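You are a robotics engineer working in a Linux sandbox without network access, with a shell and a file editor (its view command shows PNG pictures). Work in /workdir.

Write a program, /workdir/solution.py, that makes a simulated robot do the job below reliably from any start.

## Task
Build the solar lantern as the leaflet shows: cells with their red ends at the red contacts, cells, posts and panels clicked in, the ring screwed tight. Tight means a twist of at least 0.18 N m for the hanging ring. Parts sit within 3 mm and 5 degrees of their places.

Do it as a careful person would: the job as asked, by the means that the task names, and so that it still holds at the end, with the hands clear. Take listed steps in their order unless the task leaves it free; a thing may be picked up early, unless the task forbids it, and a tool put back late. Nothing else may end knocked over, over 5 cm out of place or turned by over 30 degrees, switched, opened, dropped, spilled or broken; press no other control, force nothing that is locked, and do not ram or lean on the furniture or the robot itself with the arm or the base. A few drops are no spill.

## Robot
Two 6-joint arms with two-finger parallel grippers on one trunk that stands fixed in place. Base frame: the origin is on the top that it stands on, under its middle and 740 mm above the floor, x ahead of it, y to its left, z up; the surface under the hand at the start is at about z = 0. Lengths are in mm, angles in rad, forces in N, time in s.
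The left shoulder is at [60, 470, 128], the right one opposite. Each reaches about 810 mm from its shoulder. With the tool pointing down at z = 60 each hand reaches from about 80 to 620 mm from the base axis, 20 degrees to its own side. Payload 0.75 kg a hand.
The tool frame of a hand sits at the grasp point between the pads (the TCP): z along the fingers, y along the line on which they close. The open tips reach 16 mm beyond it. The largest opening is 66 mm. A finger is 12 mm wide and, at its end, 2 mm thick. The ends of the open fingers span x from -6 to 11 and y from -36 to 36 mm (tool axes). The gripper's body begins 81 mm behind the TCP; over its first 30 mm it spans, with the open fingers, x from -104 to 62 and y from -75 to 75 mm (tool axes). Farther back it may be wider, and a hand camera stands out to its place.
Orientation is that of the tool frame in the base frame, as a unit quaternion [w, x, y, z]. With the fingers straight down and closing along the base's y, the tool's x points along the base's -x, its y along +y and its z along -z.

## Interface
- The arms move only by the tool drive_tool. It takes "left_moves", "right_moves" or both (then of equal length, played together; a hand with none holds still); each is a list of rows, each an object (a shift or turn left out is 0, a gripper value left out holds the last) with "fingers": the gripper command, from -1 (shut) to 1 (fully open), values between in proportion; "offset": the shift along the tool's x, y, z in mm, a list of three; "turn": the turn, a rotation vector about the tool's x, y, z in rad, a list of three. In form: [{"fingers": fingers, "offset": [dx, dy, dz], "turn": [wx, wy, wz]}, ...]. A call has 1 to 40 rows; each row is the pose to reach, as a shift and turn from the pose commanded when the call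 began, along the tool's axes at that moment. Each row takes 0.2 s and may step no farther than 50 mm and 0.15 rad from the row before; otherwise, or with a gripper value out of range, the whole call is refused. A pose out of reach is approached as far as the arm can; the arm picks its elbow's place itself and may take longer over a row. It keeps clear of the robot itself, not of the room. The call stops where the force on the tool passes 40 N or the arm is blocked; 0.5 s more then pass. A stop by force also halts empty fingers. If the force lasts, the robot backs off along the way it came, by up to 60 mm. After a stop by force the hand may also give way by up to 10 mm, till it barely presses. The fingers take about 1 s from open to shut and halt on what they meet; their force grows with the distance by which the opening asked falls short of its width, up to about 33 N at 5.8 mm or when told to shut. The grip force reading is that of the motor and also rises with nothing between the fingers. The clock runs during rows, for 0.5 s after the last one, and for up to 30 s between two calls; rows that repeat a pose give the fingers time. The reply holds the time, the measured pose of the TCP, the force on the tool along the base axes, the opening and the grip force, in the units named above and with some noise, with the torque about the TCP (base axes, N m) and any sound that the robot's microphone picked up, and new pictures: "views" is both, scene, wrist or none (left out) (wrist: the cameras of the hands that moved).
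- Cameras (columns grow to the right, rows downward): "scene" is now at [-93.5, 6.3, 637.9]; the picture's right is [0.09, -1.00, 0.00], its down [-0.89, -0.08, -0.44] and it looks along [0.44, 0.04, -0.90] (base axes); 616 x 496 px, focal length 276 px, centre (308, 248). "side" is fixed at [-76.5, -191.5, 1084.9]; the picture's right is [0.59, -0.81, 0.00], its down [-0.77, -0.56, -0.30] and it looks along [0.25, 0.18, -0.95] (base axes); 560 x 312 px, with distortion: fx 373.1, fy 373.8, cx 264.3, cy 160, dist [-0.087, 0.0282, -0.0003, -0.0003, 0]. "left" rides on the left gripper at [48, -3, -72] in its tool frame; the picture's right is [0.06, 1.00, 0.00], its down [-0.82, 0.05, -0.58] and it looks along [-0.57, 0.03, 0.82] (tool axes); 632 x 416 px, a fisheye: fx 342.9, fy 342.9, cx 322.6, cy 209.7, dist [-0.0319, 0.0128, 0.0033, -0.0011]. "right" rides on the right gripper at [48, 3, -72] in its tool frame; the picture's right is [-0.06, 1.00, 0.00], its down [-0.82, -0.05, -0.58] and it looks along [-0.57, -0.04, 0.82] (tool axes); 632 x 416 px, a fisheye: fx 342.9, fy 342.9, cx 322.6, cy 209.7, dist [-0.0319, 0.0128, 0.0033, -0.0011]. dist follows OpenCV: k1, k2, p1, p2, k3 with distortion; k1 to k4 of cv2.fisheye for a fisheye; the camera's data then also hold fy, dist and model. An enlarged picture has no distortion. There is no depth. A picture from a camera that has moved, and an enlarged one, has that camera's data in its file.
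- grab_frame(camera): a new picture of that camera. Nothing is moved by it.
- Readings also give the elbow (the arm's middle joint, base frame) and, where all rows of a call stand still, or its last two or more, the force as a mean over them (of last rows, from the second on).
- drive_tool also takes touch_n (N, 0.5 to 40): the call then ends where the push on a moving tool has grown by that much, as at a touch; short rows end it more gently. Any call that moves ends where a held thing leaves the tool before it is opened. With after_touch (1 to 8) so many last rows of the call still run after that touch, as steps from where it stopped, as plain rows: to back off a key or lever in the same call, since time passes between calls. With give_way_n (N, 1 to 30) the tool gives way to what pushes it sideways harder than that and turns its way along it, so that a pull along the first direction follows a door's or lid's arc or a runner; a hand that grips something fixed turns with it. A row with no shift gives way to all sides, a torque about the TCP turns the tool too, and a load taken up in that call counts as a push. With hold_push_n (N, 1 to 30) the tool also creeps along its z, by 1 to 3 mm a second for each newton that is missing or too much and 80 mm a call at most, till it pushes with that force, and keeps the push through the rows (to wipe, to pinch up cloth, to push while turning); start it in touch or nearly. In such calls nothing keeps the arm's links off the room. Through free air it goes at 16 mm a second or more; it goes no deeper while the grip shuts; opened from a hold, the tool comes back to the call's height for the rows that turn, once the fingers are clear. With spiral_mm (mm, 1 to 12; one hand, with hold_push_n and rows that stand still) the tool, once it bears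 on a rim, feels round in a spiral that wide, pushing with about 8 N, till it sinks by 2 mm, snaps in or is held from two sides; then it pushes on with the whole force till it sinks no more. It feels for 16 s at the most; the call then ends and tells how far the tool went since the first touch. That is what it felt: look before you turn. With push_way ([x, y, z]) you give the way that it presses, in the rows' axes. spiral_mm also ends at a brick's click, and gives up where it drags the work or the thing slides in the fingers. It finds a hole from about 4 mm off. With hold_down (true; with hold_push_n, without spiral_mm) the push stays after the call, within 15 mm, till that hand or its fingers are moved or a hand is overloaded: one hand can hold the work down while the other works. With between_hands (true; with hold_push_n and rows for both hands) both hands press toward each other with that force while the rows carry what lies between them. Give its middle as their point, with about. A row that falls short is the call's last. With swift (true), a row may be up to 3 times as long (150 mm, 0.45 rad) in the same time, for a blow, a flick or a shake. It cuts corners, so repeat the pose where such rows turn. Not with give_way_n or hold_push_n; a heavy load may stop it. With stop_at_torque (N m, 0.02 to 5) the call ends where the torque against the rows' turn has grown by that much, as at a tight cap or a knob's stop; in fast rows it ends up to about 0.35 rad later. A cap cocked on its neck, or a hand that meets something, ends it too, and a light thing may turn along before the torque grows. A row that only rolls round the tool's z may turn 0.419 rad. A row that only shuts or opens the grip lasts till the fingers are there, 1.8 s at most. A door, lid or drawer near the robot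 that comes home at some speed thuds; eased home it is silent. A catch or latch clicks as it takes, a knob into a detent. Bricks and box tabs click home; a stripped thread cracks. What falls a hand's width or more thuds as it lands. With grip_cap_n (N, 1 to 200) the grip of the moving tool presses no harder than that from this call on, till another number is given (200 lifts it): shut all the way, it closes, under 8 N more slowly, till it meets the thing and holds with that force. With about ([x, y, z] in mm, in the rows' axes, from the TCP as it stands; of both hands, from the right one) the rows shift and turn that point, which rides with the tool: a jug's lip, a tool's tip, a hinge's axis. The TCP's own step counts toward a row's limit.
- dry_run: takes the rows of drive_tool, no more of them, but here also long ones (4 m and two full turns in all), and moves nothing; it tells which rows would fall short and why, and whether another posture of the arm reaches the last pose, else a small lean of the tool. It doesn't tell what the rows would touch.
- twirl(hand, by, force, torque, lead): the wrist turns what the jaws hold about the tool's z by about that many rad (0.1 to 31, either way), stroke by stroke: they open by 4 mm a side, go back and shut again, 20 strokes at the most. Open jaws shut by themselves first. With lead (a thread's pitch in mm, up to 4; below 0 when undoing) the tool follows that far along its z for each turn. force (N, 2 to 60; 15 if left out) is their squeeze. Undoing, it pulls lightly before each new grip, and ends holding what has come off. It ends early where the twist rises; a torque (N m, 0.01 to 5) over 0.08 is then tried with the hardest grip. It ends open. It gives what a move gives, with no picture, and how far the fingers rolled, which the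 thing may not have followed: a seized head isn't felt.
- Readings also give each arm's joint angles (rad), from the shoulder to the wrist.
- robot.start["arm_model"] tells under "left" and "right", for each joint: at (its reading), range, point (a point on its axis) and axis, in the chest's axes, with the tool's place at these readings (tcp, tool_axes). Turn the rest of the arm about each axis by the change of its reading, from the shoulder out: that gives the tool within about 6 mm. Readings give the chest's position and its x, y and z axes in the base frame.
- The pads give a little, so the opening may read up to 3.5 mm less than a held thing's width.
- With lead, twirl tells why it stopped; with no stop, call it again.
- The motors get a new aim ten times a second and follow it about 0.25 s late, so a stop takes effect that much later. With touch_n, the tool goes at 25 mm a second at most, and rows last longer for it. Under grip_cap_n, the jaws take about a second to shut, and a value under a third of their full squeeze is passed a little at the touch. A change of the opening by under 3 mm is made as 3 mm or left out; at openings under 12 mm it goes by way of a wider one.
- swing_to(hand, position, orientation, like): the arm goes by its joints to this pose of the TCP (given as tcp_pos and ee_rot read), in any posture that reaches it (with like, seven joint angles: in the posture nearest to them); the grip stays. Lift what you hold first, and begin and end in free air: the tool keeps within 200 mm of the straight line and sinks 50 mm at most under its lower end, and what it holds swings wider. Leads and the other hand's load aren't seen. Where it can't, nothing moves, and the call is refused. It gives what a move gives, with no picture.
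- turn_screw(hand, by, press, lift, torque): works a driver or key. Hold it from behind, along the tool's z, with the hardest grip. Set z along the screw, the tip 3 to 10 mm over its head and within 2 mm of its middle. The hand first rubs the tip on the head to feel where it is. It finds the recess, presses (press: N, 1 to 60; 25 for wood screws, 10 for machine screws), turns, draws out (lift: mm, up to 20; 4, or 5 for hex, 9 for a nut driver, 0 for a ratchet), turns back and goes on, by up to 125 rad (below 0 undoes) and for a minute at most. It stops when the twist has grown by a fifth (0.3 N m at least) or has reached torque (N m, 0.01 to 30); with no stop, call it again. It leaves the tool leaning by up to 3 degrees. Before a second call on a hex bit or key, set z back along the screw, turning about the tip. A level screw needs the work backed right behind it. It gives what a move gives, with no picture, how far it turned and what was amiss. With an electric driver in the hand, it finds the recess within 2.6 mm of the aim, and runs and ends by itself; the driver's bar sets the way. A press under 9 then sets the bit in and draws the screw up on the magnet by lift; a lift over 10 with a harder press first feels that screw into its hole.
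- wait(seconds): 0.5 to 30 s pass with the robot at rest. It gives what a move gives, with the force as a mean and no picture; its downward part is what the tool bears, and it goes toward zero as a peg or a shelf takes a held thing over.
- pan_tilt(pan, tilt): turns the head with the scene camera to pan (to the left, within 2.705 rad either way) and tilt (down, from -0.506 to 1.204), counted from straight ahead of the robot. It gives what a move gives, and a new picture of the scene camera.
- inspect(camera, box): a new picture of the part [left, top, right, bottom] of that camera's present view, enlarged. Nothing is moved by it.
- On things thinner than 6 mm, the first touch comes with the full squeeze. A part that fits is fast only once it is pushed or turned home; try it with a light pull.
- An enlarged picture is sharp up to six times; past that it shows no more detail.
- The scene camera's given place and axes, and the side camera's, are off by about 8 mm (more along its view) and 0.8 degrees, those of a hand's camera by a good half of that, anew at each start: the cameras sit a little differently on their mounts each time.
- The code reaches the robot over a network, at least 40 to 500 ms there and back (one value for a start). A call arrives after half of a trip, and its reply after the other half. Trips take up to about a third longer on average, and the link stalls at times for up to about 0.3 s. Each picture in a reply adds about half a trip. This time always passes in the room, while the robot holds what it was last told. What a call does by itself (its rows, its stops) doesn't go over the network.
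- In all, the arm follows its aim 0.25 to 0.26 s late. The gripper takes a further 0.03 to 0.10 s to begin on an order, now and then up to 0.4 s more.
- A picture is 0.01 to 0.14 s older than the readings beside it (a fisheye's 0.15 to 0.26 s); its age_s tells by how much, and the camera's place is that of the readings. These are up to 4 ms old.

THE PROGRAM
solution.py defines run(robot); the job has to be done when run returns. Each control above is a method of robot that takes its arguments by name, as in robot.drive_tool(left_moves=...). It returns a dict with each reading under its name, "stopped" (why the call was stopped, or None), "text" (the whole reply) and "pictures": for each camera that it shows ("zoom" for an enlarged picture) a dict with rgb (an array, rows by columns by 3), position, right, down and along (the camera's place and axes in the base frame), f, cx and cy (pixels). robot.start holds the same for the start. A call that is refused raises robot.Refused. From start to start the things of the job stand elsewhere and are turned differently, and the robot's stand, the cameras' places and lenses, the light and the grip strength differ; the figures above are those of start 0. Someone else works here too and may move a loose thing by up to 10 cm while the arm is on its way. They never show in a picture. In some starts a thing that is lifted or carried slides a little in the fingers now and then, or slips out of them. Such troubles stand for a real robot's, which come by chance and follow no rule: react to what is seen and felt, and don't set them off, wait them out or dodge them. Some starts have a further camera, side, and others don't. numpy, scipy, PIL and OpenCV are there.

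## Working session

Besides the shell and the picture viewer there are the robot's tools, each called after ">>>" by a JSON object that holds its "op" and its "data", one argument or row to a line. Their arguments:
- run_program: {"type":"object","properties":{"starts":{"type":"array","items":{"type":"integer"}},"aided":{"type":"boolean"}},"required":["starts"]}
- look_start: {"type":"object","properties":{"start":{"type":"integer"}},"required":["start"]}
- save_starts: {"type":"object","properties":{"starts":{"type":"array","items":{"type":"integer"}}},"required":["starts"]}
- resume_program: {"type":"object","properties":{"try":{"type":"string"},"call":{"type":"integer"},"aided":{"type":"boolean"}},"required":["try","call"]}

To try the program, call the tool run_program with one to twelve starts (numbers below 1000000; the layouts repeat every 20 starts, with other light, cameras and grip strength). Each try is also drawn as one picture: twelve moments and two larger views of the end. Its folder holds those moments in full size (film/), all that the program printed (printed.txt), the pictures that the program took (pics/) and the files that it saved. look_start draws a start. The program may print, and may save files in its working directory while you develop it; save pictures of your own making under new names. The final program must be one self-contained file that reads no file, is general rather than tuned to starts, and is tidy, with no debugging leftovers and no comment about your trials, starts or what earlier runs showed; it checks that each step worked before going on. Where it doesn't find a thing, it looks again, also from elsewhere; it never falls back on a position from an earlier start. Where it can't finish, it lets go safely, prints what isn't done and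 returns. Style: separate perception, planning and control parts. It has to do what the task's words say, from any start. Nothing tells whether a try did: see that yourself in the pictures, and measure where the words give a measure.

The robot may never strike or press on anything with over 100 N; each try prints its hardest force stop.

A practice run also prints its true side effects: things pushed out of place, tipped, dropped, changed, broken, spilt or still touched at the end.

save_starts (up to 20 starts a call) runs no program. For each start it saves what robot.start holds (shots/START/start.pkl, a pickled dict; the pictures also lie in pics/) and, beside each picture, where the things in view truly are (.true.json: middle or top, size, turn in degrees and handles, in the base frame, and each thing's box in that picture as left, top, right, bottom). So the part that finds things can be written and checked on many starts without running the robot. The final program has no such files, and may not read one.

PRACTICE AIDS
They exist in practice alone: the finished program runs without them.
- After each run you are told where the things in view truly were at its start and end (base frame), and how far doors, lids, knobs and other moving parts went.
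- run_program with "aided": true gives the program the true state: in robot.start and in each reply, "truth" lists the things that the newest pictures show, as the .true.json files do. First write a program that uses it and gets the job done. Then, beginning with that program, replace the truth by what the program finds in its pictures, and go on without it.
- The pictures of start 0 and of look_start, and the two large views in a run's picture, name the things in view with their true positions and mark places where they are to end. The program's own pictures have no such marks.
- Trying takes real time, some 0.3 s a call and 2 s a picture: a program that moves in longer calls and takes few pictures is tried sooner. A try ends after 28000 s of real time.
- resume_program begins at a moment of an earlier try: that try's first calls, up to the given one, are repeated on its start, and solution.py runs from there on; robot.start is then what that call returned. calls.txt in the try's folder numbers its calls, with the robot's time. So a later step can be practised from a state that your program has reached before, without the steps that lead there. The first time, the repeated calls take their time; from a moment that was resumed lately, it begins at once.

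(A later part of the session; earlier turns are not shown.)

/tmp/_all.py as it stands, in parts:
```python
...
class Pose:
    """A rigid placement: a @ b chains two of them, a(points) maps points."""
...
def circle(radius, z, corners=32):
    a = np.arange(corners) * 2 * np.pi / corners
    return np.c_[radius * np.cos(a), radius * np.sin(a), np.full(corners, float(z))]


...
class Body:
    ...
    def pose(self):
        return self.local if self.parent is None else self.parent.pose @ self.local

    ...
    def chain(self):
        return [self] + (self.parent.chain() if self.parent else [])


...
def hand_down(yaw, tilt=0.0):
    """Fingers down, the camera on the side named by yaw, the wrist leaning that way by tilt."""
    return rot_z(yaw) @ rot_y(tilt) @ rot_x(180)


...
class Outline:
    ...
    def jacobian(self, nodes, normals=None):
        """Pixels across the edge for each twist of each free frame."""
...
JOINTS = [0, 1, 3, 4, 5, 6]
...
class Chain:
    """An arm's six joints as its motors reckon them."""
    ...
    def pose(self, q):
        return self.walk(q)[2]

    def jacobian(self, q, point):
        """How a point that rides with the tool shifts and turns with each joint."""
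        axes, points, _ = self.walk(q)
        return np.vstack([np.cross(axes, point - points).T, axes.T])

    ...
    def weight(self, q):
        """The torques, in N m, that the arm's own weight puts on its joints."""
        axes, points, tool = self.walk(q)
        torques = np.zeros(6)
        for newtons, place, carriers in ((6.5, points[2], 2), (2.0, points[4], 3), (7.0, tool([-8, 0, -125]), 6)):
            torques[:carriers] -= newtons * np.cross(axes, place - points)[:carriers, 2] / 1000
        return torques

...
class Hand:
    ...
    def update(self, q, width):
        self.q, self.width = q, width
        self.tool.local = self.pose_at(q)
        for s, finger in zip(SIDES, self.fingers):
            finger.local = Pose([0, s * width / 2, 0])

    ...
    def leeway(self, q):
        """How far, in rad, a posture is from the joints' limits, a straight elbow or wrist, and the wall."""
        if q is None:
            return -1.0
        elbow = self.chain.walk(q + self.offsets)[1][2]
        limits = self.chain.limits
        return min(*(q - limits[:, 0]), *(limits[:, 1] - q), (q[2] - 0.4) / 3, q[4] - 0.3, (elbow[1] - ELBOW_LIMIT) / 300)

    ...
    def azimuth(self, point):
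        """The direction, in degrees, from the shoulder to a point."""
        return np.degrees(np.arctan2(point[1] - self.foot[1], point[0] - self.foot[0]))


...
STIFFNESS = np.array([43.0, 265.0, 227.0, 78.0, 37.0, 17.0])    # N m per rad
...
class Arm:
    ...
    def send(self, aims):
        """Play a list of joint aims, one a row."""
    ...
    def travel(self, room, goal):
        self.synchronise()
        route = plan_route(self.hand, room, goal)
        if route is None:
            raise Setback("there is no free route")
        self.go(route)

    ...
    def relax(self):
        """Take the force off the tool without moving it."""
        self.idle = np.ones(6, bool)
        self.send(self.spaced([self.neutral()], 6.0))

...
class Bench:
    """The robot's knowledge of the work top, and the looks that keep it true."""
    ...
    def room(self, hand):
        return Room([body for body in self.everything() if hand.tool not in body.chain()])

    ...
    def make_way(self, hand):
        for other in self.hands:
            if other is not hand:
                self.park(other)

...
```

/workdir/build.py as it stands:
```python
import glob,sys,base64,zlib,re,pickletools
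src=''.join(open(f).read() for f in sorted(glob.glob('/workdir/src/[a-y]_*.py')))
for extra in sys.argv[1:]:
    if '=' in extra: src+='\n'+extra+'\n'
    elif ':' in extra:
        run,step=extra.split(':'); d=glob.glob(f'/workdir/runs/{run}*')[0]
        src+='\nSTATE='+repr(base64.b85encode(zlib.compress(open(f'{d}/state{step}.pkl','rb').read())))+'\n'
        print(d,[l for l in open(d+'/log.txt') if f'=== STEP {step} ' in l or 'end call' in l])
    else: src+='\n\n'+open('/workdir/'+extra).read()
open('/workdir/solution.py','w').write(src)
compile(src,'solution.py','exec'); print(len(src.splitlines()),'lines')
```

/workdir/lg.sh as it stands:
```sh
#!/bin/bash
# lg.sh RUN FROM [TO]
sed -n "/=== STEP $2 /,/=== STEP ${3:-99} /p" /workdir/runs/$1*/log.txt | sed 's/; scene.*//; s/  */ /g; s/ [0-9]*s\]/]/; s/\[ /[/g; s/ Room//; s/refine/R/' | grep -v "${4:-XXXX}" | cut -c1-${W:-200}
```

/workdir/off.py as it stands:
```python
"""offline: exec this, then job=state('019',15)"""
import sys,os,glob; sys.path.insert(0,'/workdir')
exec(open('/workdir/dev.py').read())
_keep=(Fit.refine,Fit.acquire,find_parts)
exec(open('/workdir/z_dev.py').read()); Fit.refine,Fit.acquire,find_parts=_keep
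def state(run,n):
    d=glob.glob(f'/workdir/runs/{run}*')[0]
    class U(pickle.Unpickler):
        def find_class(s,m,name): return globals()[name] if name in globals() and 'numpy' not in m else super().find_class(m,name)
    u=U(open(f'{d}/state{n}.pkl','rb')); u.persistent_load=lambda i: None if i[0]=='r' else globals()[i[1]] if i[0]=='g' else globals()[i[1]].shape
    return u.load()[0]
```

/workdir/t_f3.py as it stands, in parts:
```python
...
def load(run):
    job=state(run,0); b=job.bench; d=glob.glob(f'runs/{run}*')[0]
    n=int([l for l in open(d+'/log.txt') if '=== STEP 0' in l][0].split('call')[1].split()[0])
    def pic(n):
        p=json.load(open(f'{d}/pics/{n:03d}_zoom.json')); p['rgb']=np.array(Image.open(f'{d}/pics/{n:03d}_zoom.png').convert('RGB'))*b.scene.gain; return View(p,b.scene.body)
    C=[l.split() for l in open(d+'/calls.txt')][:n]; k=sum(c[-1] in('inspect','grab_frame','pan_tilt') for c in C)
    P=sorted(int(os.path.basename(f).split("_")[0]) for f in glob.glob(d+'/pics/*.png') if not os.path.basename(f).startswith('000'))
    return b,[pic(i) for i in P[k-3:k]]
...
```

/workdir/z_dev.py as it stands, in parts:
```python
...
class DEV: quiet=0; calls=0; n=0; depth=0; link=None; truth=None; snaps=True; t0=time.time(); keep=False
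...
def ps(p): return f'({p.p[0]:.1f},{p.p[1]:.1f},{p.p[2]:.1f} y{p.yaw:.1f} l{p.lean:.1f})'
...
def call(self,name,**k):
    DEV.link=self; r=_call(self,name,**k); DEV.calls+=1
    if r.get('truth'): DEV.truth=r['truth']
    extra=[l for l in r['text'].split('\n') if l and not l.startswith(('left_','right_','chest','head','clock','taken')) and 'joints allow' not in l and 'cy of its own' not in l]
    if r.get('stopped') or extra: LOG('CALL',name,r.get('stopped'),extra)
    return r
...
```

```bash
cd /workdir && W=220 ./lg.sh 031_start27 1 1r3 | head -90
```

```text
[169] === STEP 1 call 169 real 334 setbacks 0
[169] > install cell (0.0,-21.0,14.6 y0.0 l0.0)
[169] > fetch cell (0.0,-21.0,14.6 y0.0 l0.0)
[169] > take cell Grasp
[169] > grasp cell Grasp
[170] < travel (41.4,299.9,72.6 y93.9 l156.9) miss [-1.12 2. 1.5 ][0.67 0.15 -0.23] F[1.7 -1.6 2.6] w42.9
[171] > locate left cell
[174] track cell [75, 76] 0.98/306 0.00/0 => 2.2 -2.8 0.7 |-0.0 -0.2 -0.2
[174] < locate 3.67 
[176] < slide (39.8,307.5,50.2 y93.7 l157.0) miss [0.73 1.67 0.12][0.64 0.26 -0.05] F[0.7 -1.1 3.3] w29.6
[177] < slide (40.8,315.2,31.7 y93.7 l157.0) miss [-0.68 0.72 0.38][0.33 0.1 -0.33] F[0.5 -1.4 2.6] w29.6
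[179] < slide (40.0,319.2,43.0 y93.2 l167.3) miss [-0.29 2.2 -0.58][0.2 0.05 -0.18] F[0.4 -6.2 -0.5] w16.7
[180] < slide (40.5,303.6,43.0 y93.2 l167.3) miss [-0.23 1.27 -0.04][0.22 -0.01 -0.07] F[0. 3.2 0.2] w16.7
[181] < slide (40.5,303.6,63.0 y93.3 l156.6) miss [-0.01 2.27 0.53][0.28 -0.12 0.18] F[-1. 3.8 -2.9] w16.7
[181] > check_grip left
[184] track cell [77, 78] 0.98/299 0.00/0 => -0.3 0.2 -0.5 |1.6 -0.2 1.0
[184] < fetch left 
[184] > insert left (0.0,-21.0,14.6 y0.0 l0.0)
[185] < travel (190.0,1.6,51.7 y105.8 l156.3) miss [1.81 0.42 -1.84][0.25 0.56 -0.37] F[-2.4 7.1 0.5] w16.7 load(0.0,-19.2,36.9 y-0.4 l4.5)
[185] > check_grip left
[188] track cell [79, 80] 0.89/269 0.91/66 | 0.88/267 0.91/66 | 0.87/265 0.89/65 | 0.88/267 0.91/66 => 0.3 -0.0 -0.4 |0.8 -0.9 0.6
[191] R [81, 82] base 0.73/1487, cell 0.90/277 ; base 1.1 0.2 -0.4 |-0.6 -0.0 -0.0
[191] > enter left (0.0,-21.0,14.6 y0.0 l4.0)
[192] < slide (190.5,0.4,43.4 y106.3 l155.6) miss [0.15 -0.16 1.79][0.14 0.11 -0.03] F[-3.6 12.3 -1. ] w16.7 load(0.2,-21.1,33.4 y-0.0 l4.1)
[193] < slide (190.5,0.4,43.4 y106.3 l155.6) miss [-0.31 0.03 -1.04][-0.1 0.16 0.02] F[4.5 -18.5 -0.6] w16.7 load(-0.1,-21.5,30.5 y0.0 l4.2)
[196] R [83, 84] base 0.74/1483, cell 0.92/62 ; base -0.0 0.0 -0.5 |-0.3 0.1 -0.1
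[202] < trim (190.5,0.3,40.2 y106.3 l155.5) 1.18 point miss [-0.19 -1.06 2.51] F[3.5 -9.2 0. ] w16.7 load(0.9,-21.6,31.1 y0.1 l4.5)
[205] R [85, 86] base 0.73/1440, cell 0.92/62 ; base -0.2 -0.0 -0.5 |-0.3 0.1 0.0
[208] < trim (190.4,0.5,40.1 y106.3 l155.4) 1.31 point miss [0.42 -0.43 1.61] F[-0.7 2.1 -3. ] w16.7 load(0.5,-20.8,30.2 y0.1 l4.3)
[211] R [87, 88] base 0.75/1473, cell 0.91/62 ; base -0.0 -0.1 -0.4 |-0.2 -0.1 -0.0
[221] < trim (190.2,0.6,40.2 y106.4 l155.7) 5.73 point miss [-0. -0.8 7.38] F[0.2 0.7 1.3] w16.7 load(0.8,-21.3,36.0 y0.1 l4.6)
[222] < dip 12.38 F[1.4 -6.1 4.1] w16.7 load(-1.7,-21.1,26.5 y0.1 l4.6)
[223] < press 3 F[1.5 -4.6 3.7] w16.7 load(-0.5,-21.5,25.3 y0.1 l4.6)
[223] < enter True 
[223] > lower left (0.0,-21.0,14.6 y0.0 l4.0)
[224] < slide (190.2,0.6,23.2 y106.4 l155.7) miss [-0.06 -0.15 7.19][-0.37 0.08 -0.02] F[-0.2 -1.3 10.2] w16.7 load(0.2,-21.1,18.7 y-0.0 l4.2)
[227] R [89, 90] base 0.75/1361, cell 0.90/53 ; base 0.1 -0.2 -0.8 |-0.3 0.0 -0.0
[228] < relax F[2.5 -10.8 0.9] w16.7 load(-0.0,-20.8,19.0 y0.1 l4.0)
[228] < lower False 
[228] > lower left (0.0,-21.0,14.6 y0.0 l4.0)
[229] < slide (190.1,0.5,22.9 y106.3 l155.5) miss [0.14 -0.01 7.46][-0.31 -0.14 0.11] F[-1. 1.3 8.9] w16.7 load(0.1,-20.9,19.0 y0.1 l4.0)
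[232] R [91, 92] base 0.74/1344, cell 0.96/58 ; base 0.1 0.1 -0.8 |-0.4 0.0 -0.0
[233] < relax F[3.1 -11. -1.6] w16.7 load(0.2,-20.8,19.0 y0.0 l4.0)
[233] < lower False 
[233] > lower left (0.0,-21.0,14.6 y0.0 l4.0)
[234] < slide (190.2,0.5,22.9 y106.2 l155.5) miss [0.03 -0.07 7.45][-0.41 -0.14 0.02] F[-0.5 1.7 8.8] w16.7 load(0.2,-21.0,18.9 y0.0 l4.0)
[237] R [93, 94] base 0.75/1350, cell 0.94/56 ; base 0.2 -0.0 -0.9 |-0.3 0.0 0.0
[238] < relax F[4.5 -15. 1.5] w16.7 load(0.1,-20.8,19.0 y0.0 l4.0)
[238] < lower False 
[238] ! insert the cell doesn't go home
[238] ! install the cell doesn't go home
[238] === STEP 1r1 call 238
[238] > recover
[238] > withdraw right
[238] > find_lantern
[239] track base [95] 0.85/530 | 0.87/537 | 0.87/536 => -1.2 1.0 0.2 |0.1 -0.1 0.0
[239] === STEP 1 call 239 real 407 setbacks 1
[239] > install cell (0.0,-21.0,14.6 y0.0 l0.0)
[239] > insert left (0.0,-21.0,14.6 y0.0 l0.0)
[240] < slide (190.4,0.4,50.4 y106.3 l156.1) miss [1.21 0.07 -3.64][0.39 -0.07 -0.06] F[2.7 -8.9 -5.4] w16.7 load(1.5,-20.6,35.3 y-0.1 l3.9)
[241] < travel (190.8,1.8,50.0 y106.3 l155.6) miss [-1.71 -1.37 1.26][-0.38 -0.24 -0.21] F[3.8 -18.4 0.9] w16.7 load(0.9,-23.1,39.7 y-0.2 l3.9)
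[241] > check_grip left
[244] track cell [96, 97] 0.88/267 0.76/55 | 0.87/264 0.76/54 | 0.86/263 0.83/60 | 0.86/261 0.77/55 => -0.1 0.1 0.1 |0.6 1.7 0.5
[247] R [98, 99] base 0.38/806, cell 0.88/271 ; base 2.3 -2.8 1.3 |-0.2 -0.7 0.4
[247] ! insert the lantern is not where it was seen
[247] ! install the lantern is not where it was seen
[247] === STEP 1r2 call 247
[247] > recover
[247] > withdraw right
[247] > find_lantern
[248] track base [100] 0.48/299 | 0.84/543 | 0.85/541 WIDE => 2.2 -9.0 0.1 |0.0 -0.2 0.4
[248] === STEP 1 call 248 real 419 setbacks 2
[248] > install cell (0.0,-21.0,14.6 y0.0 l0.0)
[248] > insert left (0.0,-21.0,14.6 y0.0 l0.0)
[248] ! slide a pose is out of reach
[248] ! insert a pose is out of reach
[248] ! install a pose is out of reach
[248] === STEP 1r3 call 248
[249] === STEP 1 call 249 real 422 setbacks 4
[249] > install cell (0.0,-21.0,14.6 y0.0 l0.0)
[249] > insert left (0.0,-21.0,14.6 y0.0 l0.0)
[249] ! slide a pose is out of reach
[249] ! insert a pose is out of reach
[249] ! install a pose is out of reach
[249] === STEP 1r5 call 249
[249] > recover
[249] > withdraw right
[249] > find_lantern
[250] track base [102] 0.84/539 | 0.84/542 | 0.84/540 => -0.0 0.0 0.1 |0.0 -0.1 -0.0
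[250] === STEP 1 call 250 real 424 setbacks 5
```

```bash
cd /workdir && ls runs/031_start35 | head -30; sed -n '100,120p' runs/031_start35/calls.txt | cut -c1-220; cat > t_a.py <<'E'
exec(open('/workdir/off.py').read())
j=state('031_start35','0r2'); b=j.bench
for h in b.hands:
    a=b.arms[h]; print(h.side,h.q,a.aim,a.in_step,ps(h.tool.pose),h.leeway(h.q)); print(h.chain.limits.T)
print(b.link.reply['text'][-900:])
for s in b.calibration.sightings:
    if s.hand is b.hands[1]: print(s.q, b.hands[1].leeway(s.q))
E
python3 t_a.py
```

```text
calls.txt
film
film.png
log.txt
o
pics
printed.txt
solution.py
state0r1.pkl
state0r2.pkl
state0r3.pkl
state0r4.pkl
state0r5.pkl
state0r6.pkl
state0r7.pkl
100 190.2 s grab_frame
101 191.7 s wait
102 191.9 s inspect
103 197.5 s drive_tool
104 198.7 s wait
105 198.9 s grab_frame
106 200.4 s wait
107 200.7 s inspect
108 205.9 s drive_tool
109 207.1 s wait
110 207.4 s grab_frame
111 208.8 s wait
112 209.0 s inspect
113 213.1 s drive_tool
114 214.0 s drive_tool
115 215.2 s wait
116 215.4 s inspect
117 218.9 s inspect
left [ 0.18 -0.25  1.79 -0.02  1.57  0.02] [ 0.17 -0.25  1.78 -0.02  1.57  0.01] True (342.7,424.1,241.6 y170.8 l179.6) 0.4624748686961091
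[[-3.05 -1.82  0.03 -3.05 -1.83 -3.05]
 [ 3.05  1.22  3.11  3.05  2.2   3.05]]
right [ 1.47  0.71  0.22 -0.07  1.94  1.44] [ 1.72  0.05  1.85 -0.74  0.64 -2.16] True (121.5,58.1,309.3 y-179.7 l164.1) -0.061532237683690566
[[-3.05 -1.82  0.03 -3.05 -1.83 -3.05]
 [ 3.05  1.22  3.11  3.05  2.2   3.05]]
clock: 215.2
left_tcp_pos: [346.4, 423.3, 242.6]
left_ee_rot: [0.016, 0.078, 0.997, 0.01]
left_force: [-1.1, 0.3, 0.2]
left_mean force: [-1.26, -0.41, -0.37]
left_torque: [0.02, -0.04, 0.04]
left_grip_width: 66.0
left_grasp_force: 0.1
left_joint angles: [0.178, -0.246, 0.0, 1.787, -0.023, 1.573, 0.021]
left_elbow: [44.9, 473.0, 433.0]
right_tcp_pos: [126.1, 60.7, 305.4]
right_ee_rot: [0.046, 0.002, 0.99, 0.133]
right_force: [0.1, -0.3, 0.0]
right_mean force: [-0.02, 0.62, 0.05]
right_torque: [0.08, 0.07, -0.01]
right_grip_width: 66.0
right_grasp_force: 0.0
right_joint angles: [1.471, 0.71, 0.0, 0.215, -0.068, 1.939, 1.442]
right_elbow: [84.0, -230.0, 316.9]
chest position: [0.0, -0.1, 128.1]
chest axes: [[1.0, 0.0, 0.0], [0.0, 1.0, 0.0], [0.0, 0.0, 1.0]]
head pan, tilt: [0.152, 1.051]
[ 1.48  0.56  0.63  0.    1.95 -0.  ] 0.07787731953476647
[ 1.79  0.2   1.34 -0.43  1.37  1.03] 0.31203824770960403
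[1.44 0.72 0.29 0.   1.9  1.67] -0.03794879933254641
[ 1.47  0.71  0.22 -0.07  1.94  1.44] -0.061532237683690566
```

```bash
cd /workdir && awk '$1>=196 && $1<=222' runs/031_start27/nudges.txt | sed 's/  */ /g; s/\[ /[/g; s/ \]/]/g' | cut -c1-230
```

```text
197 l want [0. 0. 0. -1.3 -3.2 -0.] got [0.1 -1. 1.7 0.1 -6.6 0.] aim-q0 [0.6 -26.6 -7.7 -2. -3.7 0.] neutral-q [0.5 -26.6 -7.7 0.4 3.2 0.] daim [0. 11.6 -3.6 0.5 -6.4 0.] draw [0. 0. 2. 0. -7. 0.]
198 l want [0. 0. 0. -1.5 1.9 -0.] got [-0.4 -0.5 -1.4 -0.2 10. 0.] aim-q0 [0.5 -25.6 -9.4 -3.1 8.9 0.] neutral-q [0.5 -26.6 -7.7 -0.1 3.9 0.] daim [0. 0. 0. -1.1 6. 0.] draw [0. 0. -2. 0. 9. 0.]
199 l want [0. 0. 0. -0. -6.8 -0.] got [0. -0.1 -0.2 0. -0.2 -0.] aim-q0 [0.9 -25.1 -8.1 -0.2 -6.3 0.] neutral-q [0.5 -26.6 -7.7 -0.2 1.9 0.] daim [0. 0. 0. 2.7 -5.2 0.] draw [0. 0. 0. 0. 0. 0.]
200 l want [0. 0. 0. -0. -6.4 -0.] got [0. -0.1 -0.1 0. -2.1 -0.] aim-q0 [0.8 -25. -7.8 -0.2 -9.7 0.] neutral-q [0.5 -26.6 -7.7 -0.2 -0.1 0.] daim [0. 0. 0. 0. -3.6 0.] draw [0. 0. 0. 0. -2. 0.]
201 l want [0. 0. 0. -0. -4.2 -0.] got [0.8 0.2 -2.7 0.3 -2.9 -0.] aim-q0 [0.8 -24.9 -7.7 -0.3 -10.1 0.] neutral-q [0.5 -26.6 -7.7 -0.2 -1.5 0.] daim [0. 0. 0. 0. -2.4 0.] draw [0. 0. -2. 0. -2. 0.]
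202 l want [0. 0. 0. -2.8 0. -0.] got [-0.2 0.4 2.2 -0.1 -3. 0.] aim-q0 [0.1 -25.1 -5. -4.7 -1.1 0.] neutral-q [0.5 -26.6 -7.7 -0.2 -1.1 0.] daim [0. 0. 0. -4.1 6.1 0.] draw [0. 0. 2. 0. -3. 0.]
206 l want [0. 0. 0. -2.1 2.6 -0.] got [-0.1 0.3 4.3 -0. -0.9 -0.] aim-q0 [0.3 -25.4 -7.4 -5.4 5.6 0.] neutral-q [0.5 -26.6 -7.7 -0.9 -1. 0.] daim [0. 0. 0. -0.8 4. 0.] draw [0. 0. 5. 0. 0. 0.]
207 l want [0. 0. 0. -1.9 -0. -0.] got [-0.5 -1.4 1.5 -3.3 -2.7 0.] aim-q0 [0.4 -25.8 -11.8 -6.3 -1.2 0.] neutral-q [0.5 -26.6 -7.7 -1.5 -1.2 0.] daim [0. 0. 0. -1. -7.7 0.] draw [0. -2. 0. -3. -4. 0.]
208 l want [0. 0. 0. 2.5 0. -0.] got [0.4 -0.2 -0.1 0.2 -0. -0.] aim-q0 [0.9 -24.3 -13.3 4. 1.5 0.] neutral-q [0.5 -26.6 -7.7 -0.7 -1.2 0.] daim [0. 0. 0. 7.1 0. 0.] draw [0. 0. 0. 0. 0. 0.]
212 l want [0. 0. 0. 1.5 1.8 -0.] got [-0.5 0.3 -0.7 0.8 -3.9 -0.] aim-q0 [0.3 -24. -13. 3.9 4.5 0.] neutral-q [0.5 -26.6 -7.7 -0.3 -1.3 0.] daim [0. 0. 0. 0.1 2.8 0.] draw [0. 0. 0. 1. -3. 0.]
213 l want [0. 0. 0. 1.8 6.3 -0.] got [-0. -0.4 1.3 6. 8.5 -0.] aim-q0 [0.8 -24.4 -12.4 5.2 12.8 0.] neutral-q [0.5 -26.6 -7.7 0.3 0.7 0.] daim [0. 0. 0. 2.2 4.4 0.] draw [0. 0. 2. 6. 9. 0.]
214 l want [0. 0. 0. -4.2 -3.4 -0.] got [0.7 -0.5 0.1 -3.7 -12.5 0.] aim-q0 [0.8 -23.9 -13.7 -7.1 -8.5 0.] neutral-q [0.5 -26.6 -7.7 -1. -0.5 0.] daim [0. 0. 0. -6.3 -12.8 0.] draw [0. 0. 0. -4. -13. 0.]
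215 l want [0. 0. 0. -2.1 9. -0.] got [-0.1 0.6 0.7 -5.1 0.4 0.] aim-q0 [0.1 -23.4 -13.8 -6.2 13.4 0.] neutral-q [0.5 -26.6 -7.7 -1.7 1.9 0.] daim [0. 0. 0. -2.8 9.4 0.] draw [0. 0. 0. -5. 0. 0.]
216 l want [0. 0. 0. 3.3 7.8 -0.] got [-0.3 -0.9 1.5 4.9 9.1 0.] aim-q0 [0.2 -24. -14.5 4.1 17. 0.] neutral-q [0.5 -26.6 -7.7 -0.6 4.4 0.] daim [0. 0. 0. 5.3 4. 0.] draw [0. 0. 2. 5. 9. 0.]
217 l want [0. 0. 0. -0. -2.6 -0.] got [0.1 0.7 -16.3 0. 0.6 -0.] aim-q0 [0.5 -23. -16.1 -0.9 -2.9 0.] neutral-q [0.5 -26.6 -7.7 -0.9 3.4 0.] daim [0. 0. 0. -0.2 -10.8 0.] draw [0. -1. -16. 0. 2. 0.]
218 l want [0. 0. 0. -0. 11.9 -0.] got [0.1 -0.9 -6.3 0. 29.3 0.] aim-q0 [0.4 -23.8 0.3 -0.9 19.4 0.] neutral-q [0.5 -26.6 -7.7 -0.9 6.1 0.] daim [0. 0. 0. 0. 22.9 0.] draw [0. 0. -7. 0. 28. 0.]
219 l want [0. 0. 0. -0. -11.4 -0.] got [-0.1 -0.4 3.6 -0. -9.2 -0.] aim-q0 [0.3 -22.9 6.6 -1. -6.9 0.] neutral-q [0.5 -26.6 -7.7 -0.9 3.7 0.] daim [0. 0. 0. 0. 2.9 0.] draw [0. 0. 4. 0. -9. 0.]
220 l want [0. 0. 0. -0. -5.5 -0.] got [0.1 0.1 0.3 0. 0.3 -0.] aim-q0 [0.4 -22.4 3. -1. -4.4 0.] neutral-q [0.5 -26.6 -7.7 -0.9 2. 0.] daim [0. 0. 0. 0. -6.6 0.] draw [0. 0. 0. 0. 0. 0.]
221 l want [0. 0. 0. -0. -6.1 -0.] got [-0.1 0.1 0.1 -0. -3. 0.] aim-q0 [0.3 -22.5 2.7 -1. -8.6 0.] neutral-q [0.5 -26.6 -7.7 -0.9 0.2 0.] daim [0. 0. 0. 0. -3.9 0.] draw [0. 0. 0. 0. -3. 0.]
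222 l want [0. 26.3 0. 0. 0. 0.] got [0.3 14.4 10.3 -1.9 -6.9 -0.] aim-q0 [0.4 12.4 2.7 -1. 0.2 0.] neutral-q [0.5 -26.7 -7.6 -0.9 0.4 0.] daim [0. 35.1 0. 0. 5.7 0.] draw [0. 14. 10. -2. -7. 0.]
```

```bash
cd /workdir && cat > t_n.py <<'E'
import glob,re,numpy as np,sys,cv2
np.set_printoptions(precision=1,suppress=True,linewidth=200)
R=[]
for f in sorted(glob.glob(f'runs/{sys.argv[1]}*/nudges.txt')):
    for l in open(f):
        v=[np.array(x.split(),float) for x in re.findall(r'\[([^\]]*)\]',l)]
        R.append((f,int(l.split()[0]),l.split()[1],*v))
print(len(R))
W=np.array([r[3] for r in R]);G=np.array([r[4] for r in R]);A=np.array([r[5] for r in R]);N=np.array([r[6] for r in R]);D=np.array([r[7] for r in R]);Q=np.array([r[8] for r in R])
trim=W[:,1]==0
for j in range(6):
    m=trim&(np.abs(D[:,j])<0.05)
    print(j,m.sum(),'uncommanded raw moves:',[(np.abs(Q[m,j])>t).mean().round(3) for t in(0.5,2.5,4,8)])
im=np.full((800,1200,3),255,np.uint8)
for j in range(6):
    ox,oy=200+400*(j%3),200+400*(j//3)
    cv2.line(im,(ox-190,oy),(ox+190,oy),(200,200,200));cv2.line(im,(ox,oy-190),(ox,oy+190),(200,200,200))
    for k in range(-30,31,10): cv2.circle(im,(ox+k*6,oy),2,(0,0,0),-1);cv2.circle(im,(ox,oy-k*6),2,(0,0,0),-1)
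    cv2.putText(im,f'joint {j}: x=aim-q0  y=got',(ox-190,oy-180),0,.5,(0,0,0))
    for r,a,g,d in zip(np.array(R,object)[trim],A[trim],G[trim],D[trim]):
        cv2.circle(im,(int(ox+a[j]*6),int(oy-g[j]*6)),1,(255,0,0) if abs(d[j])<.05 else (0,0,255),-1)
cv2.imwrite('v/a.png',im)
E
python3 t_n.py 031
```

```text
1135
0 939 uncommanded raw moves: [np.float64(0.023), np.float64(0.0), np.float64(0.0), np.float64(0.0)]
1 921 uncommanded raw moves: [np.float64(0.068), np.float64(0.0), np.float64(0.0), np.float64(0.0)]
2 922 uncommanded raw moves: [np.float64(0.194), np.float64(0.039), np.float64(0.021), np.float64(0.002)]
3 241 uncommanded raw moves: [np.float64(0.253), np.float64(0.071), np.float64(0.008), np.float64(0.0)]
4 145 uncommanded raw moves: [np.float64(0.393), np.float64(0.234), np.float64(0.103), np.float64(0.014)]
5 908 uncommanded raw moves: [np.float64(0.077), np.float64(0.013), np.float64(0.007), np.float64(0.001)]
```

View /workdir/v/a.png

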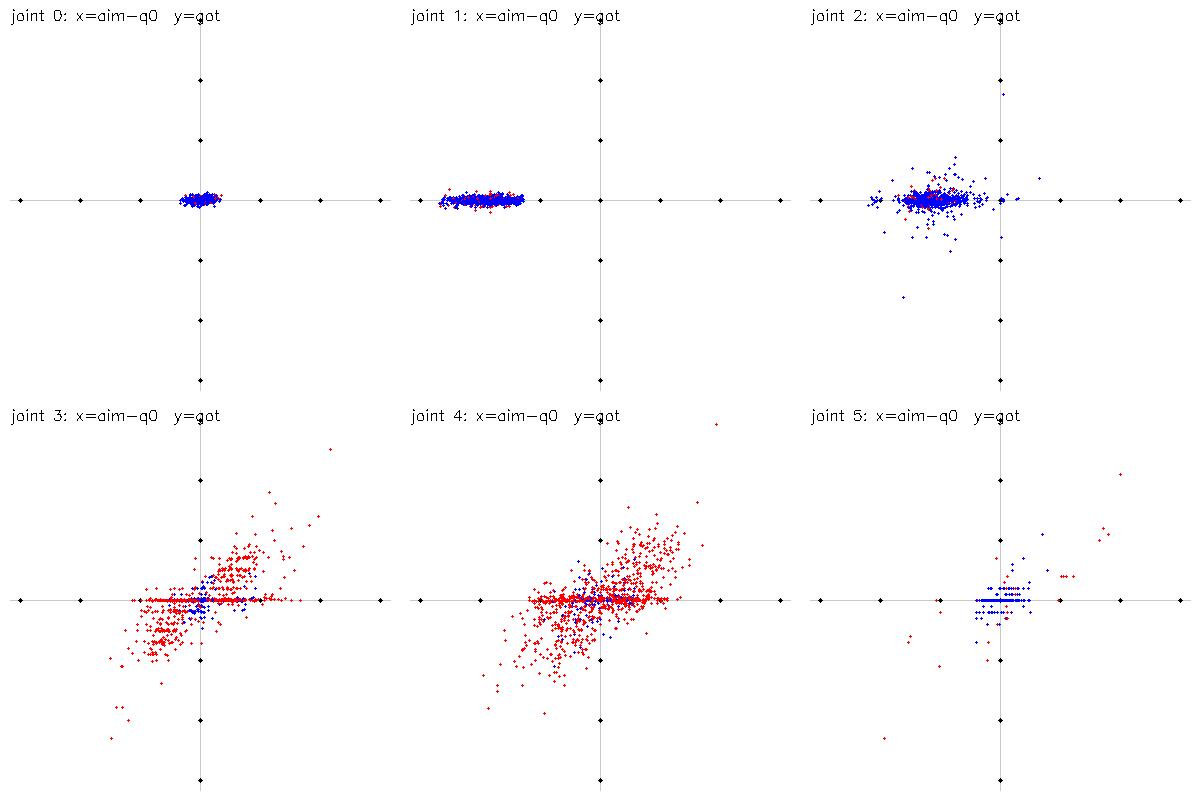

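```bash
cd /workdir && cat > x_t.py <<'E'
def run(robot):
    b=Bench(robot); DEV.bench=b; h=b.hands[0]; a=b.arms[h]; rec=[]
    b.make_way(None)
    def note(tag):
        r=b.link.reply; s=h.side
        rec.append((tag,a.aim.copy(),h.q.copy(),np.array(r[s+'_joint angles'])[JOINTS],np.r_[r[s+'_force'],r[s+'_torque']],r['clock']))
    p=np.array([190,20,230.]); a.travel(b.room(h),Pose(p,hand_down(h.azimuth(p)+180)))
    a.relax(); note('start')
    def step(d,tag,n=2): aim=a.aim+np.array(d)/1000; a.send([aim]*n); note(tag)
    e=np.eye(6)
    for i in range(6): step(0*e[4],'zero')
    for s,n in ((1,14),(-1,26),(1,12)):
        for i in range(n): step(s*e[4],'pitch')
    for s,n in ((1,10),(-1,20),(1,10)):
        for i in range(n): step(s*e[3],'roll')
    rng=np.random.default_rng(0)
    for i in range(30): step(e[4]*rng.normal()*5,'rand')
    for i in range(6): step(0*e[4],'zero')
    for i in range(3): b.link.call('wait',seconds=1); note('wait')
    pickle.dump((rec,h.chain.__dict__|{'tip':(h.chain.tip.p,h.chain.tip.R)}),open('rec.pkl','wb'))
E
python3 build.py z_dev.py x_t.py
```

```text
2360 lines
```

>>> {"op": "run_program", "data": {
  "starts": [27]
}}

```text
start 27: the program ran to its end; ended at 168 s after 143 calls; force stops 0; side effects: none; picture: runs/032_start27/film.png
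truly, at the start (base frame, mm): lantern base middle [212.0, -13.0, 80.0], turned -73.0 degrees; lantern deck middle [105.0, -210.0, 22.0], turned -90.0 degrees; led column middle [255.0, -330.0, 36.0], turned -90.0 degrees; mirror cone middle [195.0, -330.0, 15.0], turned -90.0 degrees; wide frosted pane middle [206.0, 340.0, 50.0], turned -88.0 degrees; narrow frosted pane middle [211.0, 230.0, 50.0], turned -88.0 degrees; wide frosted pane middle [266.0, 343.0, 50.0], turned -88.0 degrees; narrow frosted pane middle [270.0, 233.0, 50.0], turned -88.0 degrees; lantern roof middle [230.0, -210.0, 20.0], turned -90.0 degrees; red seal middle [130.0, -330.0, 12.0], turned -90.0 degrees; lantern cell middle [45.0, 333.0, 20.0], turned -88.0 degrees; lantern cell middle [49.0, 223.0, 20.0], turned -88.0 degrees; corner post middle [124.0, 357.0, 55.0], turned -88.0 degrees; corner post middle [126.0, 307.0, 55.0], turned -88.0 degrees; corner post middle [128.0, 257.0, 55.0], turned -88.0 degrees; corner post middle [130.0, 207.0, 55.0], turned -88.0 degrees
truly, at the end (base frame, mm): lantern base middle [212.0, -13.0, 80.0], turned -73.0 degrees; lantern deck middle [105.0, -210.0, 22.0], turned -90.0 degrees; led column middle [255.0, -330.0, 36.0], turned -90.0 degrees; mirror cone middle [195.0, -330.0, 15.0], turned -90.0 degrees; wide frosted pane middle [206.0, 340.0, 50.0], turned -88.0 degrees; narrow frosted pane middle [211.0, 230.0, 50.0], turned -88.0 degrees; wide frosted pane middle [266.0, 343.0, 50.0], turned -88.0 degrees; narrow frosted pane middle [270.0, 233.0, 50.0], turned -88.0 degrees; lantern roof middle [230.0, -210.0, 20.0], turned -90.0 degrees; red seal middle [130.0, -330.0, 12.0], turned -90.0 degrees; lantern cell middle [45.0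, 333.0, 20.0], turned -88.0 degrees; lantern cell middle [49.0, 223.0, 20.0], turned -88.0 degrees; corner post middle [124.0, 357.0, 55.0], turned -88.0 degrees; corner post middle [126.0, 307.0, 55.0], turned -88.0 degrees; corner post middle [128.0, 257.0, 55.0], turned -88.0 degrees; corner post middle [130.0, 207.0, 55.0], turned -88.0 degrees
```

```bash
cd /workdir && cat > t_n.py <<'E'
exec(open('/workdir/off.py').read())
np.set_printoptions(precision=1,suppress=True,linewidth=200,sign=' ',floatmode='fixed')
rec,cd=pickle.load(open('runs/032_start27/rec.pkl','rb'))
c=Chain.__new__(Chain); c.__dict__.update(cd); c.tip=Pose(*cd['tip'])
a0=rec[0][1];q0=rec[0][2]
for i,(tag,aim,q,raw,w,t) in enumerate(rec):
    J=c.jacobian(q,c.pose(q).p); tau=-(J[:3].T@w[:3]/1000+J[3:].T@w[3:])
    est=q+(tau-c.weight(q))/STIFFNESS
    if i<60 or i>98: print(tag[:2],'aim',((aim-a0)*1e3)[3:5],'raw',((raw-rec[0][3])*1e3)[1:5].round().astype(int),'est-aim',((est-aim)*1e3)[:5])
E
python3 t_n.py | sed 's/  */ /g'
```

```text
st aim [ 0.0 0.0] raw [ 0 0 0 0] est-aim [ 1.5 -6.2 -12.3 0.4 -26.8]
ze aim [ 0.0 0.0] raw [ 0 -2 0 -5] est-aim [ 3.8 -2.7 -4.3 1.7 -0.4]
ze aim [ 0.0 0.0] raw [ 0 -2 0 -5] est-aim [-6.6 -2.5 -4.3 -0.5 -0.8]
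ze aim [ 0.0 0.0] raw [ 0 -2 0 -5] est-aim [-3.6 -2.9 -4.7 -0.1 -1.9]
ze aim [ 0.0 0.0] raw [ 0 -2 0 -5] est-aim [ 2.5 -4.7 -6.0 1.4 -0.8]
ze aim [ 0.0 0.0] raw [ 0 -2 0 -5] est-aim [-9.9 -3.6 -5.5 -1.3 -1.6]
ze aim [ 0.0 0.0] raw [ 0 -2 0 -5] est-aim [ 1.6 -2.9 -3.8 1.1 4.9]
pi aim [ 0.0 1.0] raw [ 0 -2 0 -5] est-aim [ 4.5 -2.1 -4.1 1.9 -1.5]
pi aim [ 0.0 2.0] raw [ 0 -2 0 -10] est-aim [ 1.3 2.2 6.1 1.3 37.4]
pi aim [ 0.0 3.0] raw [ 0 3 0 -12] est-aim [-4.4 2.1 11.4 -0.2 40.9]
pi aim [ 0.0 4.0] raw [ 0 3 0 -12] est-aim [ 3.6 2.5 11.8 1.8 38.9]
pi aim [ 0.0 5.0] raw [ 0 3 0 -12] est-aim [-12.7 1.0 10.9 -1.8 38.7]
pi aim [ 0.0 6.0] raw [-2 5 -1 0] est-aim [ -5.4 -5.4 -3.0 -2.2 -22.5]
pi aim [ 0.0 7.0] raw [-2 3 -1 -1] est-aim [ 0.6 -2.9 1.4 0.7 1.6]
pi aim [ 0.0 8.0] raw [-2 3 -1 -1] est-aim [-0.6 -2.8 0.6 0.2 -2.0]
pi aim [ 0.0 9.0] raw [-2 3 -1 0] est-aim [ 2.6 -5.3 -5.9 -1.1 -31.7]
pi aim [ 0.0 10.0] raw [-2 3 -1 0] est-aim [-4.5 -3.5 1.7 -2.0 1.8]
pi aim [ 0.0 11.0] raw [-2 3 -1 0] est-aim [-6.4 -4.3 0.4 -2.9 -3.2]
pi aim [ 0.0 12.0] raw [-2 3 -1 0] est-aim [11.7 -4.0 1.7 1.5 2.3]
pi aim [ 0.0 13.0] raw [-2 3 -1 0] est-aim [ 0.0 -2.7 2.6 -0.6 0.3]
pi aim [ 0.0 14.0] raw [-2 3 -1 0] est-aim [-7.3 -0.4 10.2 -2.3 34.1]
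pi aim [ 0.0 13.0] raw [-2 3 -1 0] est-aim [ -3.3 -3.3 -0.1 -1.7 -10.4]
pi aim [ 0.0 12.0] raw [-2 3 -1 6] est-aim [ 2.2 -8.4 -10.7 0.5 -39.0]
pi aim [ 0.0 11.0] raw [-2 2 -1 6] est-aim [ 11.0 -7.6 -10.5 2.0 -35.4]
pi aim [ 0.0 10.0] raw [-2 2 -1 6] est-aim [ -0.9 -8.3 -11.0 -0.9 -32.9]
pi aim [ 0.0 9.0] raw [-2 0 -1 6] est-aim [ -0.7 -6.9 -10.6 -0.5 -27.7]
pi aim [ 0.0 8.0] raw [-2 0 -1 6] est-aim [ 2.5 -8.3 -10.7 -0.3 -20.2]
pi aim [ 0.0 7.0] raw [-2 -7 -1 9] est-aim [ -7.8 -5.9 -21.9 -2.3 -49.4]
pi aim [ 0.0 6.0] raw [-2 -9 -1 4] est-aim [ 0.0 0.2 -8.4 -0.7 2.0]
pi aim [ 0.0 5.0] raw [-2 -7 -1 4] est-aim [ 3.2 -1.6 -7.9 -0.4 8.9]
pi aim [ 0.0 4.0] raw [-2 -7 -1 4] est-aim [ 6.3 -1.5 -8.6 0.3 6.2]
pi aim [ 0.0 3.0] raw [-2 -5 -1 -3] est-aim [ 6.1 2.0 2.3 0.6 35.7]
pi aim [ 0.0 2.0] raw [-2 -5 -1 -3] est-aim [ 1.8 2.4 2.4 -0.7 34.6]
pi aim [ 0.0 1.0] raw [-2 -5 -1 -3] est-aim [ 1.7 -3.5 -9.6 -0.6 -8.9]
pi aim [ 0.0 0.0] raw [-2 -5 -1 -3] est-aim [ -1.5 -4.8 -11.6 -1.2 -13.9]
pi aim [ 0.0 -1.0] raw [-2 -5 -1 -3] est-aim [ -2.3 -2.3 -9.5 -1.4 -12.1]
pi aim [ 0.0 -2.0] raw [-2 -5 -1 -1] est-aim [ -7.1 -5.9 -16.3 -2.5 -29.8]
pi aim [ 0.0 -3.0] raw [-2 -7 -1 -3] est-aim [-2.9 -0.4 -7.4 -1.5 4.2]
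pi aim [ 0.0 -4.0] raw [-2 -5 -1 -5] est-aim [ -1.7 -6.6 -15.3 -1.1 -27.2]
pi aim [ 0.0 -5.0] raw [-2 -7 -1 -3] est-aim [ 2.6 -0.1 -7.9 -0.2 4.7]
pi aim [ 0.0 -6.0] raw [-2 -7 -1 -3] est-aim [-10.2 -7.6 -21.1 -3.6 -37.8]
pi aim [ 0.0 -7.0] raw [ -2 -5 -1 -17] est-aim [-0.5 0.7 2.3 0.1 36.2]
pi aim [ 0.0 -8.0] raw [ -2 -4 -1 -17] est-aim [ 0.9 1.6 3.5 -0.1 35.6]
pi aim [ 0.0 -9.0] raw [ -2 -4 -1 -17] est-aim [-8.5 1.7 3.5 -2.3 34.1]
pi aim [ 0.0 -10.0] raw [ -2 -4 -1 -17] est-aim [-2.6 0.8 2.8 -1.2 32.9]
pi aim [ 0.0 -11.0] raw [ -2 -4 -1 -17] est-aim [ 2.9 1.7 3.0 0.3 31.8]
pi aim [ 0.0 -12.0] raw [ -2 -2 0 -17] est-aim [ -2.3 -6.5 -11.2 -0.2 -22.4]
pi aim [ 0.0 -11.0] raw [ -2 -4 0 -15] est-aim [-0.1 -1.7 -6.7 0.4 -2.1]
pi aim [ 0.0 -10.0] raw [ -2 -4 0 -17] est-aim [-16.8 -0.3 -1.2 -3.2 16.7]
pi aim [ 0.0 -9.0] raw [ -2 -4 0 -17] est-aim [ 1.5 -1.0 1.3 1.3 33.7]
pi aim [ 0.0 -8.0] raw [ -2 -2 0 -17] est-aim [ 2.1 0.0 3.1 1.1 30.4]
pi aim [ 0.0 -7.0] raw [ -2 -2 0 -17] est-aim [ 5.7 -1.6 0.6 1.9 21.3]
pi aim [ 0.0 -6.0] raw [ -2 -2 0 -17] est-aim [-4.6 1.0 4.7 -0.2 29.7]
pi aim [ 0.0 -5.0] raw [ -2 -2 0 -17] est-aim [ 8.4 -0.8 4.0 3.0 33.7]
pi aim [ 0.0 -4.0] raw [ -2 -2 -1 -10] est-aim [11.3 -4.4 -4.6 1.3 2.0]
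pi aim [ 0.0 -3.0] raw [ -2 -2 -1 -12] est-aim [ 6.9 -1.4 -0.6 -0.2 7.2]
pi aim [ 0.0 -2.0] raw [ -2 -2 -1 -12] est-aim [ 6.3 -1.8 -1.6 0.3 3.1]
pi aim [ 0.0 -1.0] raw [ -2 0 -1 -14] est-aim [-3.5 0.9 8.0 -2.1 31.9]
pi aim [ 0.0 0.0] raw [ -4 0 -1 -14] est-aim [-4.3 0.9 7.9 -2.7 26.1]
ro aim [ 1.0 0.0] raw [ -4 0 -1 -14] est-aim [ 5.1 -2.0 1.8 -1.4 3.4]
ra aim [-0.0 0.6] raw [-2 -9 -1 -1] est-aim [ 2.8 -2.4 -10.7 0.2 1.8]
ra aim [-0.0 -0.0] raw [-2 -9 -1 -1] est-aim [-3.1 -1.2 -8.9 -0.8 8.3]
ra aim [-0.0 3.2] raw [-2 -4 -1 -7] est-aim [-5.3 2.1 5.0 -1.2 37.0]
ra aim [-0.0 3.7] raw [-2 -4 -1 -7] est-aim [-3.9 0.9 3.7 -0.8 33.9]
ra aim [-0.0 1.0] raw [-2 -2 -1 -7] est-aim [-8.1 -1.3 -1.5 -2.4 10.7]
ra aim [-0.0 2.8] raw [-2 -2 -1 -7] est-aim [-10.4 0.7 2.9 -3.0 23.8]
ra aim [-0.0 9.3] raw [-2 -2 4 2] est-aim [ 3.6 -1.3 -2.2 5.0 3.7]
ra aim [-0.0 14.1] raw [-2 -2 2 11] est-aim [ -6.0 -6.7 -13.0 0.0 -33.1]
ra aim [-0.0 10.6] raw [-2 -4 2 11] est-aim [ 6.1 -6.2 -18.9 2.8 -53.2]
ra aim [-0.0 4.2] raw [-2 -4 2 2] est-aim [ -6.8 -6.0 -10.8 0.7 -11.1]
ra aim [-0.0 1.1] raw [-2 -4 2 2] est-aim [ -3.7 -4.6 -12.5 1.0 -24.5]
ra aim [-0.0 1.3] raw [-2 -5 2 2] est-aim [ -0.6 -4.9 -13.0 1.6 -21.1]
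ra aim [ -0.0 -10.3] raw [ -2 -5 2 -15] est-aim [ 4.2 -2.0 -7.5 3.4 -5.0]
ra aim [ -0.0 -11.4] raw [ -2 -5 2 -17] est-aim [-1.6 0.0 -0.8 1.7 25.2]
ra aim [ -0.0 -17.6] raw [ -2 -5 2 -19] est-aim [ 0.5 -3.9 -10.3 2.2 -14.6]
ra aim [ -0.0 -21.3] raw [ -2 -5 2 -26] est-aim [ -3.2 -2.8 -8.6 1.3 -10.5]
ra aim [ -0.0 -24.0] raw [ -2 -5 2 -26] est-aim [ 4.4 -5.3 -11.2 3.4 -11.0]
ra aim [ -0.0 -25.6] raw [ -2 -5 2 -26] est-aim [-2.7 -1.1 -8.1 1.4 -9.6]
ra aim [ -0.0 -23.5] raw [ -2 -5 2 -26] est-aim [ 1.9 -2.4 -8.6 2.8 -9.2]
ra aim [ -0.0 -18.3] raw [ -2 -5 0 -24] est-aim [ 0.4 -2.5 -7.2 -0.3 1.6]
ra aim [ -0.0 -19.0] raw [ -2 -5 0 -21] est-aim [ 2.1 -5.5 -12.9 0.9 -15.9]
ra aim [ -0.0 -12.1] raw [ -2 -2 0 -22] est-aim [ 1.2 -0.3 5.8 0.4 43.9]
ra aim [ -0.0 -15.5] raw [ -2 -2 0 -22] est-aim [-3.8 -0.1 2.9 -1.4 30.3]
ra aim [ -0.0 -13.7] raw [ -2 0 0 -26] est-aim [ 9.6 1.3 10.0 1.9 42.4]
ra aim [-0.0 -9.2] raw [ -2 2 -1 -19] est-aim [-2.3 -3.3 0.6 -1.5 1.4]
ra aim [-0.0 -8.7] raw [ -2 2 -1 -19] est-aim [ 6.3 -5.2 -1.1 0.4 -1.6]
ra aim [ -0.0 -12.4] raw [ -2 2 -1 -19] est-aim [ 5.5 -2.4 2.0 0.2 6.4]
ra aim [ -0.0 -17.0] raw [ -2 2 -1 -24] est-aim [ -3.5 -5.1 -3.8 -1.1 -16.3]
ra aim [ -0.0 -19.3] raw [ -2 2 -1 -24] est-aim [ 1.1 -7.4 -4.7 -0.1 -8.3]
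ra aim [ -0.0 -18.2] raw [ -2 2 -1 -24] est-aim [-9.1 -5.9 -3.1 -2.4 -6.9]
ze aim [ -0.0 -18.2] raw [ -2 2 -1 -24] est-aim [ -0.6 -6.6 -5.1 -0.5 -14.1]
ze aim [ -0.0 -18.2] raw [ -2 0 -1 -24] est-aim [ 2.2 -5.9 -5.3 0.2 -10.0]
ze aim [ -0.0 -18.2] raw [ -2 0 -1 -24] est-aim [ 3.4 -4.7 -4.5 0.8 -10.9]
ze aim [ -0.0 -18.2] raw [ -2 0 -1 -24] est-aim [ 4.0 -6.0 -6.1 0.5 -11.8]
ze aim [ -0.0 -18.2] raw [ -2 0 -1 -24] est-aim [-2.3 -5.8 -5.1 -0.5 -5.9]
ze aim [ -0.0 -18.2] raw [ -2 0 -1 -24] est-aim [-8.1 -6.2 -4.3 -2.3 -0.6]
wa aim [ -0.0 -18.2] raw [ -2 0 0 -24] est-aim [-2.7 -4.8 -4.7 0.3 -8.1]
wa aim [ -0.0 -18.2] raw [ -4 0 0 -24] est-aim [ 3.0 -4.4 -3.9 1.1 -9.0]
wa aim [ -0.0 -18.2] raw [ -4 0 0 -24] est-aim [-4.6 -3.6 -2.2 -0.7 -2.0]
```

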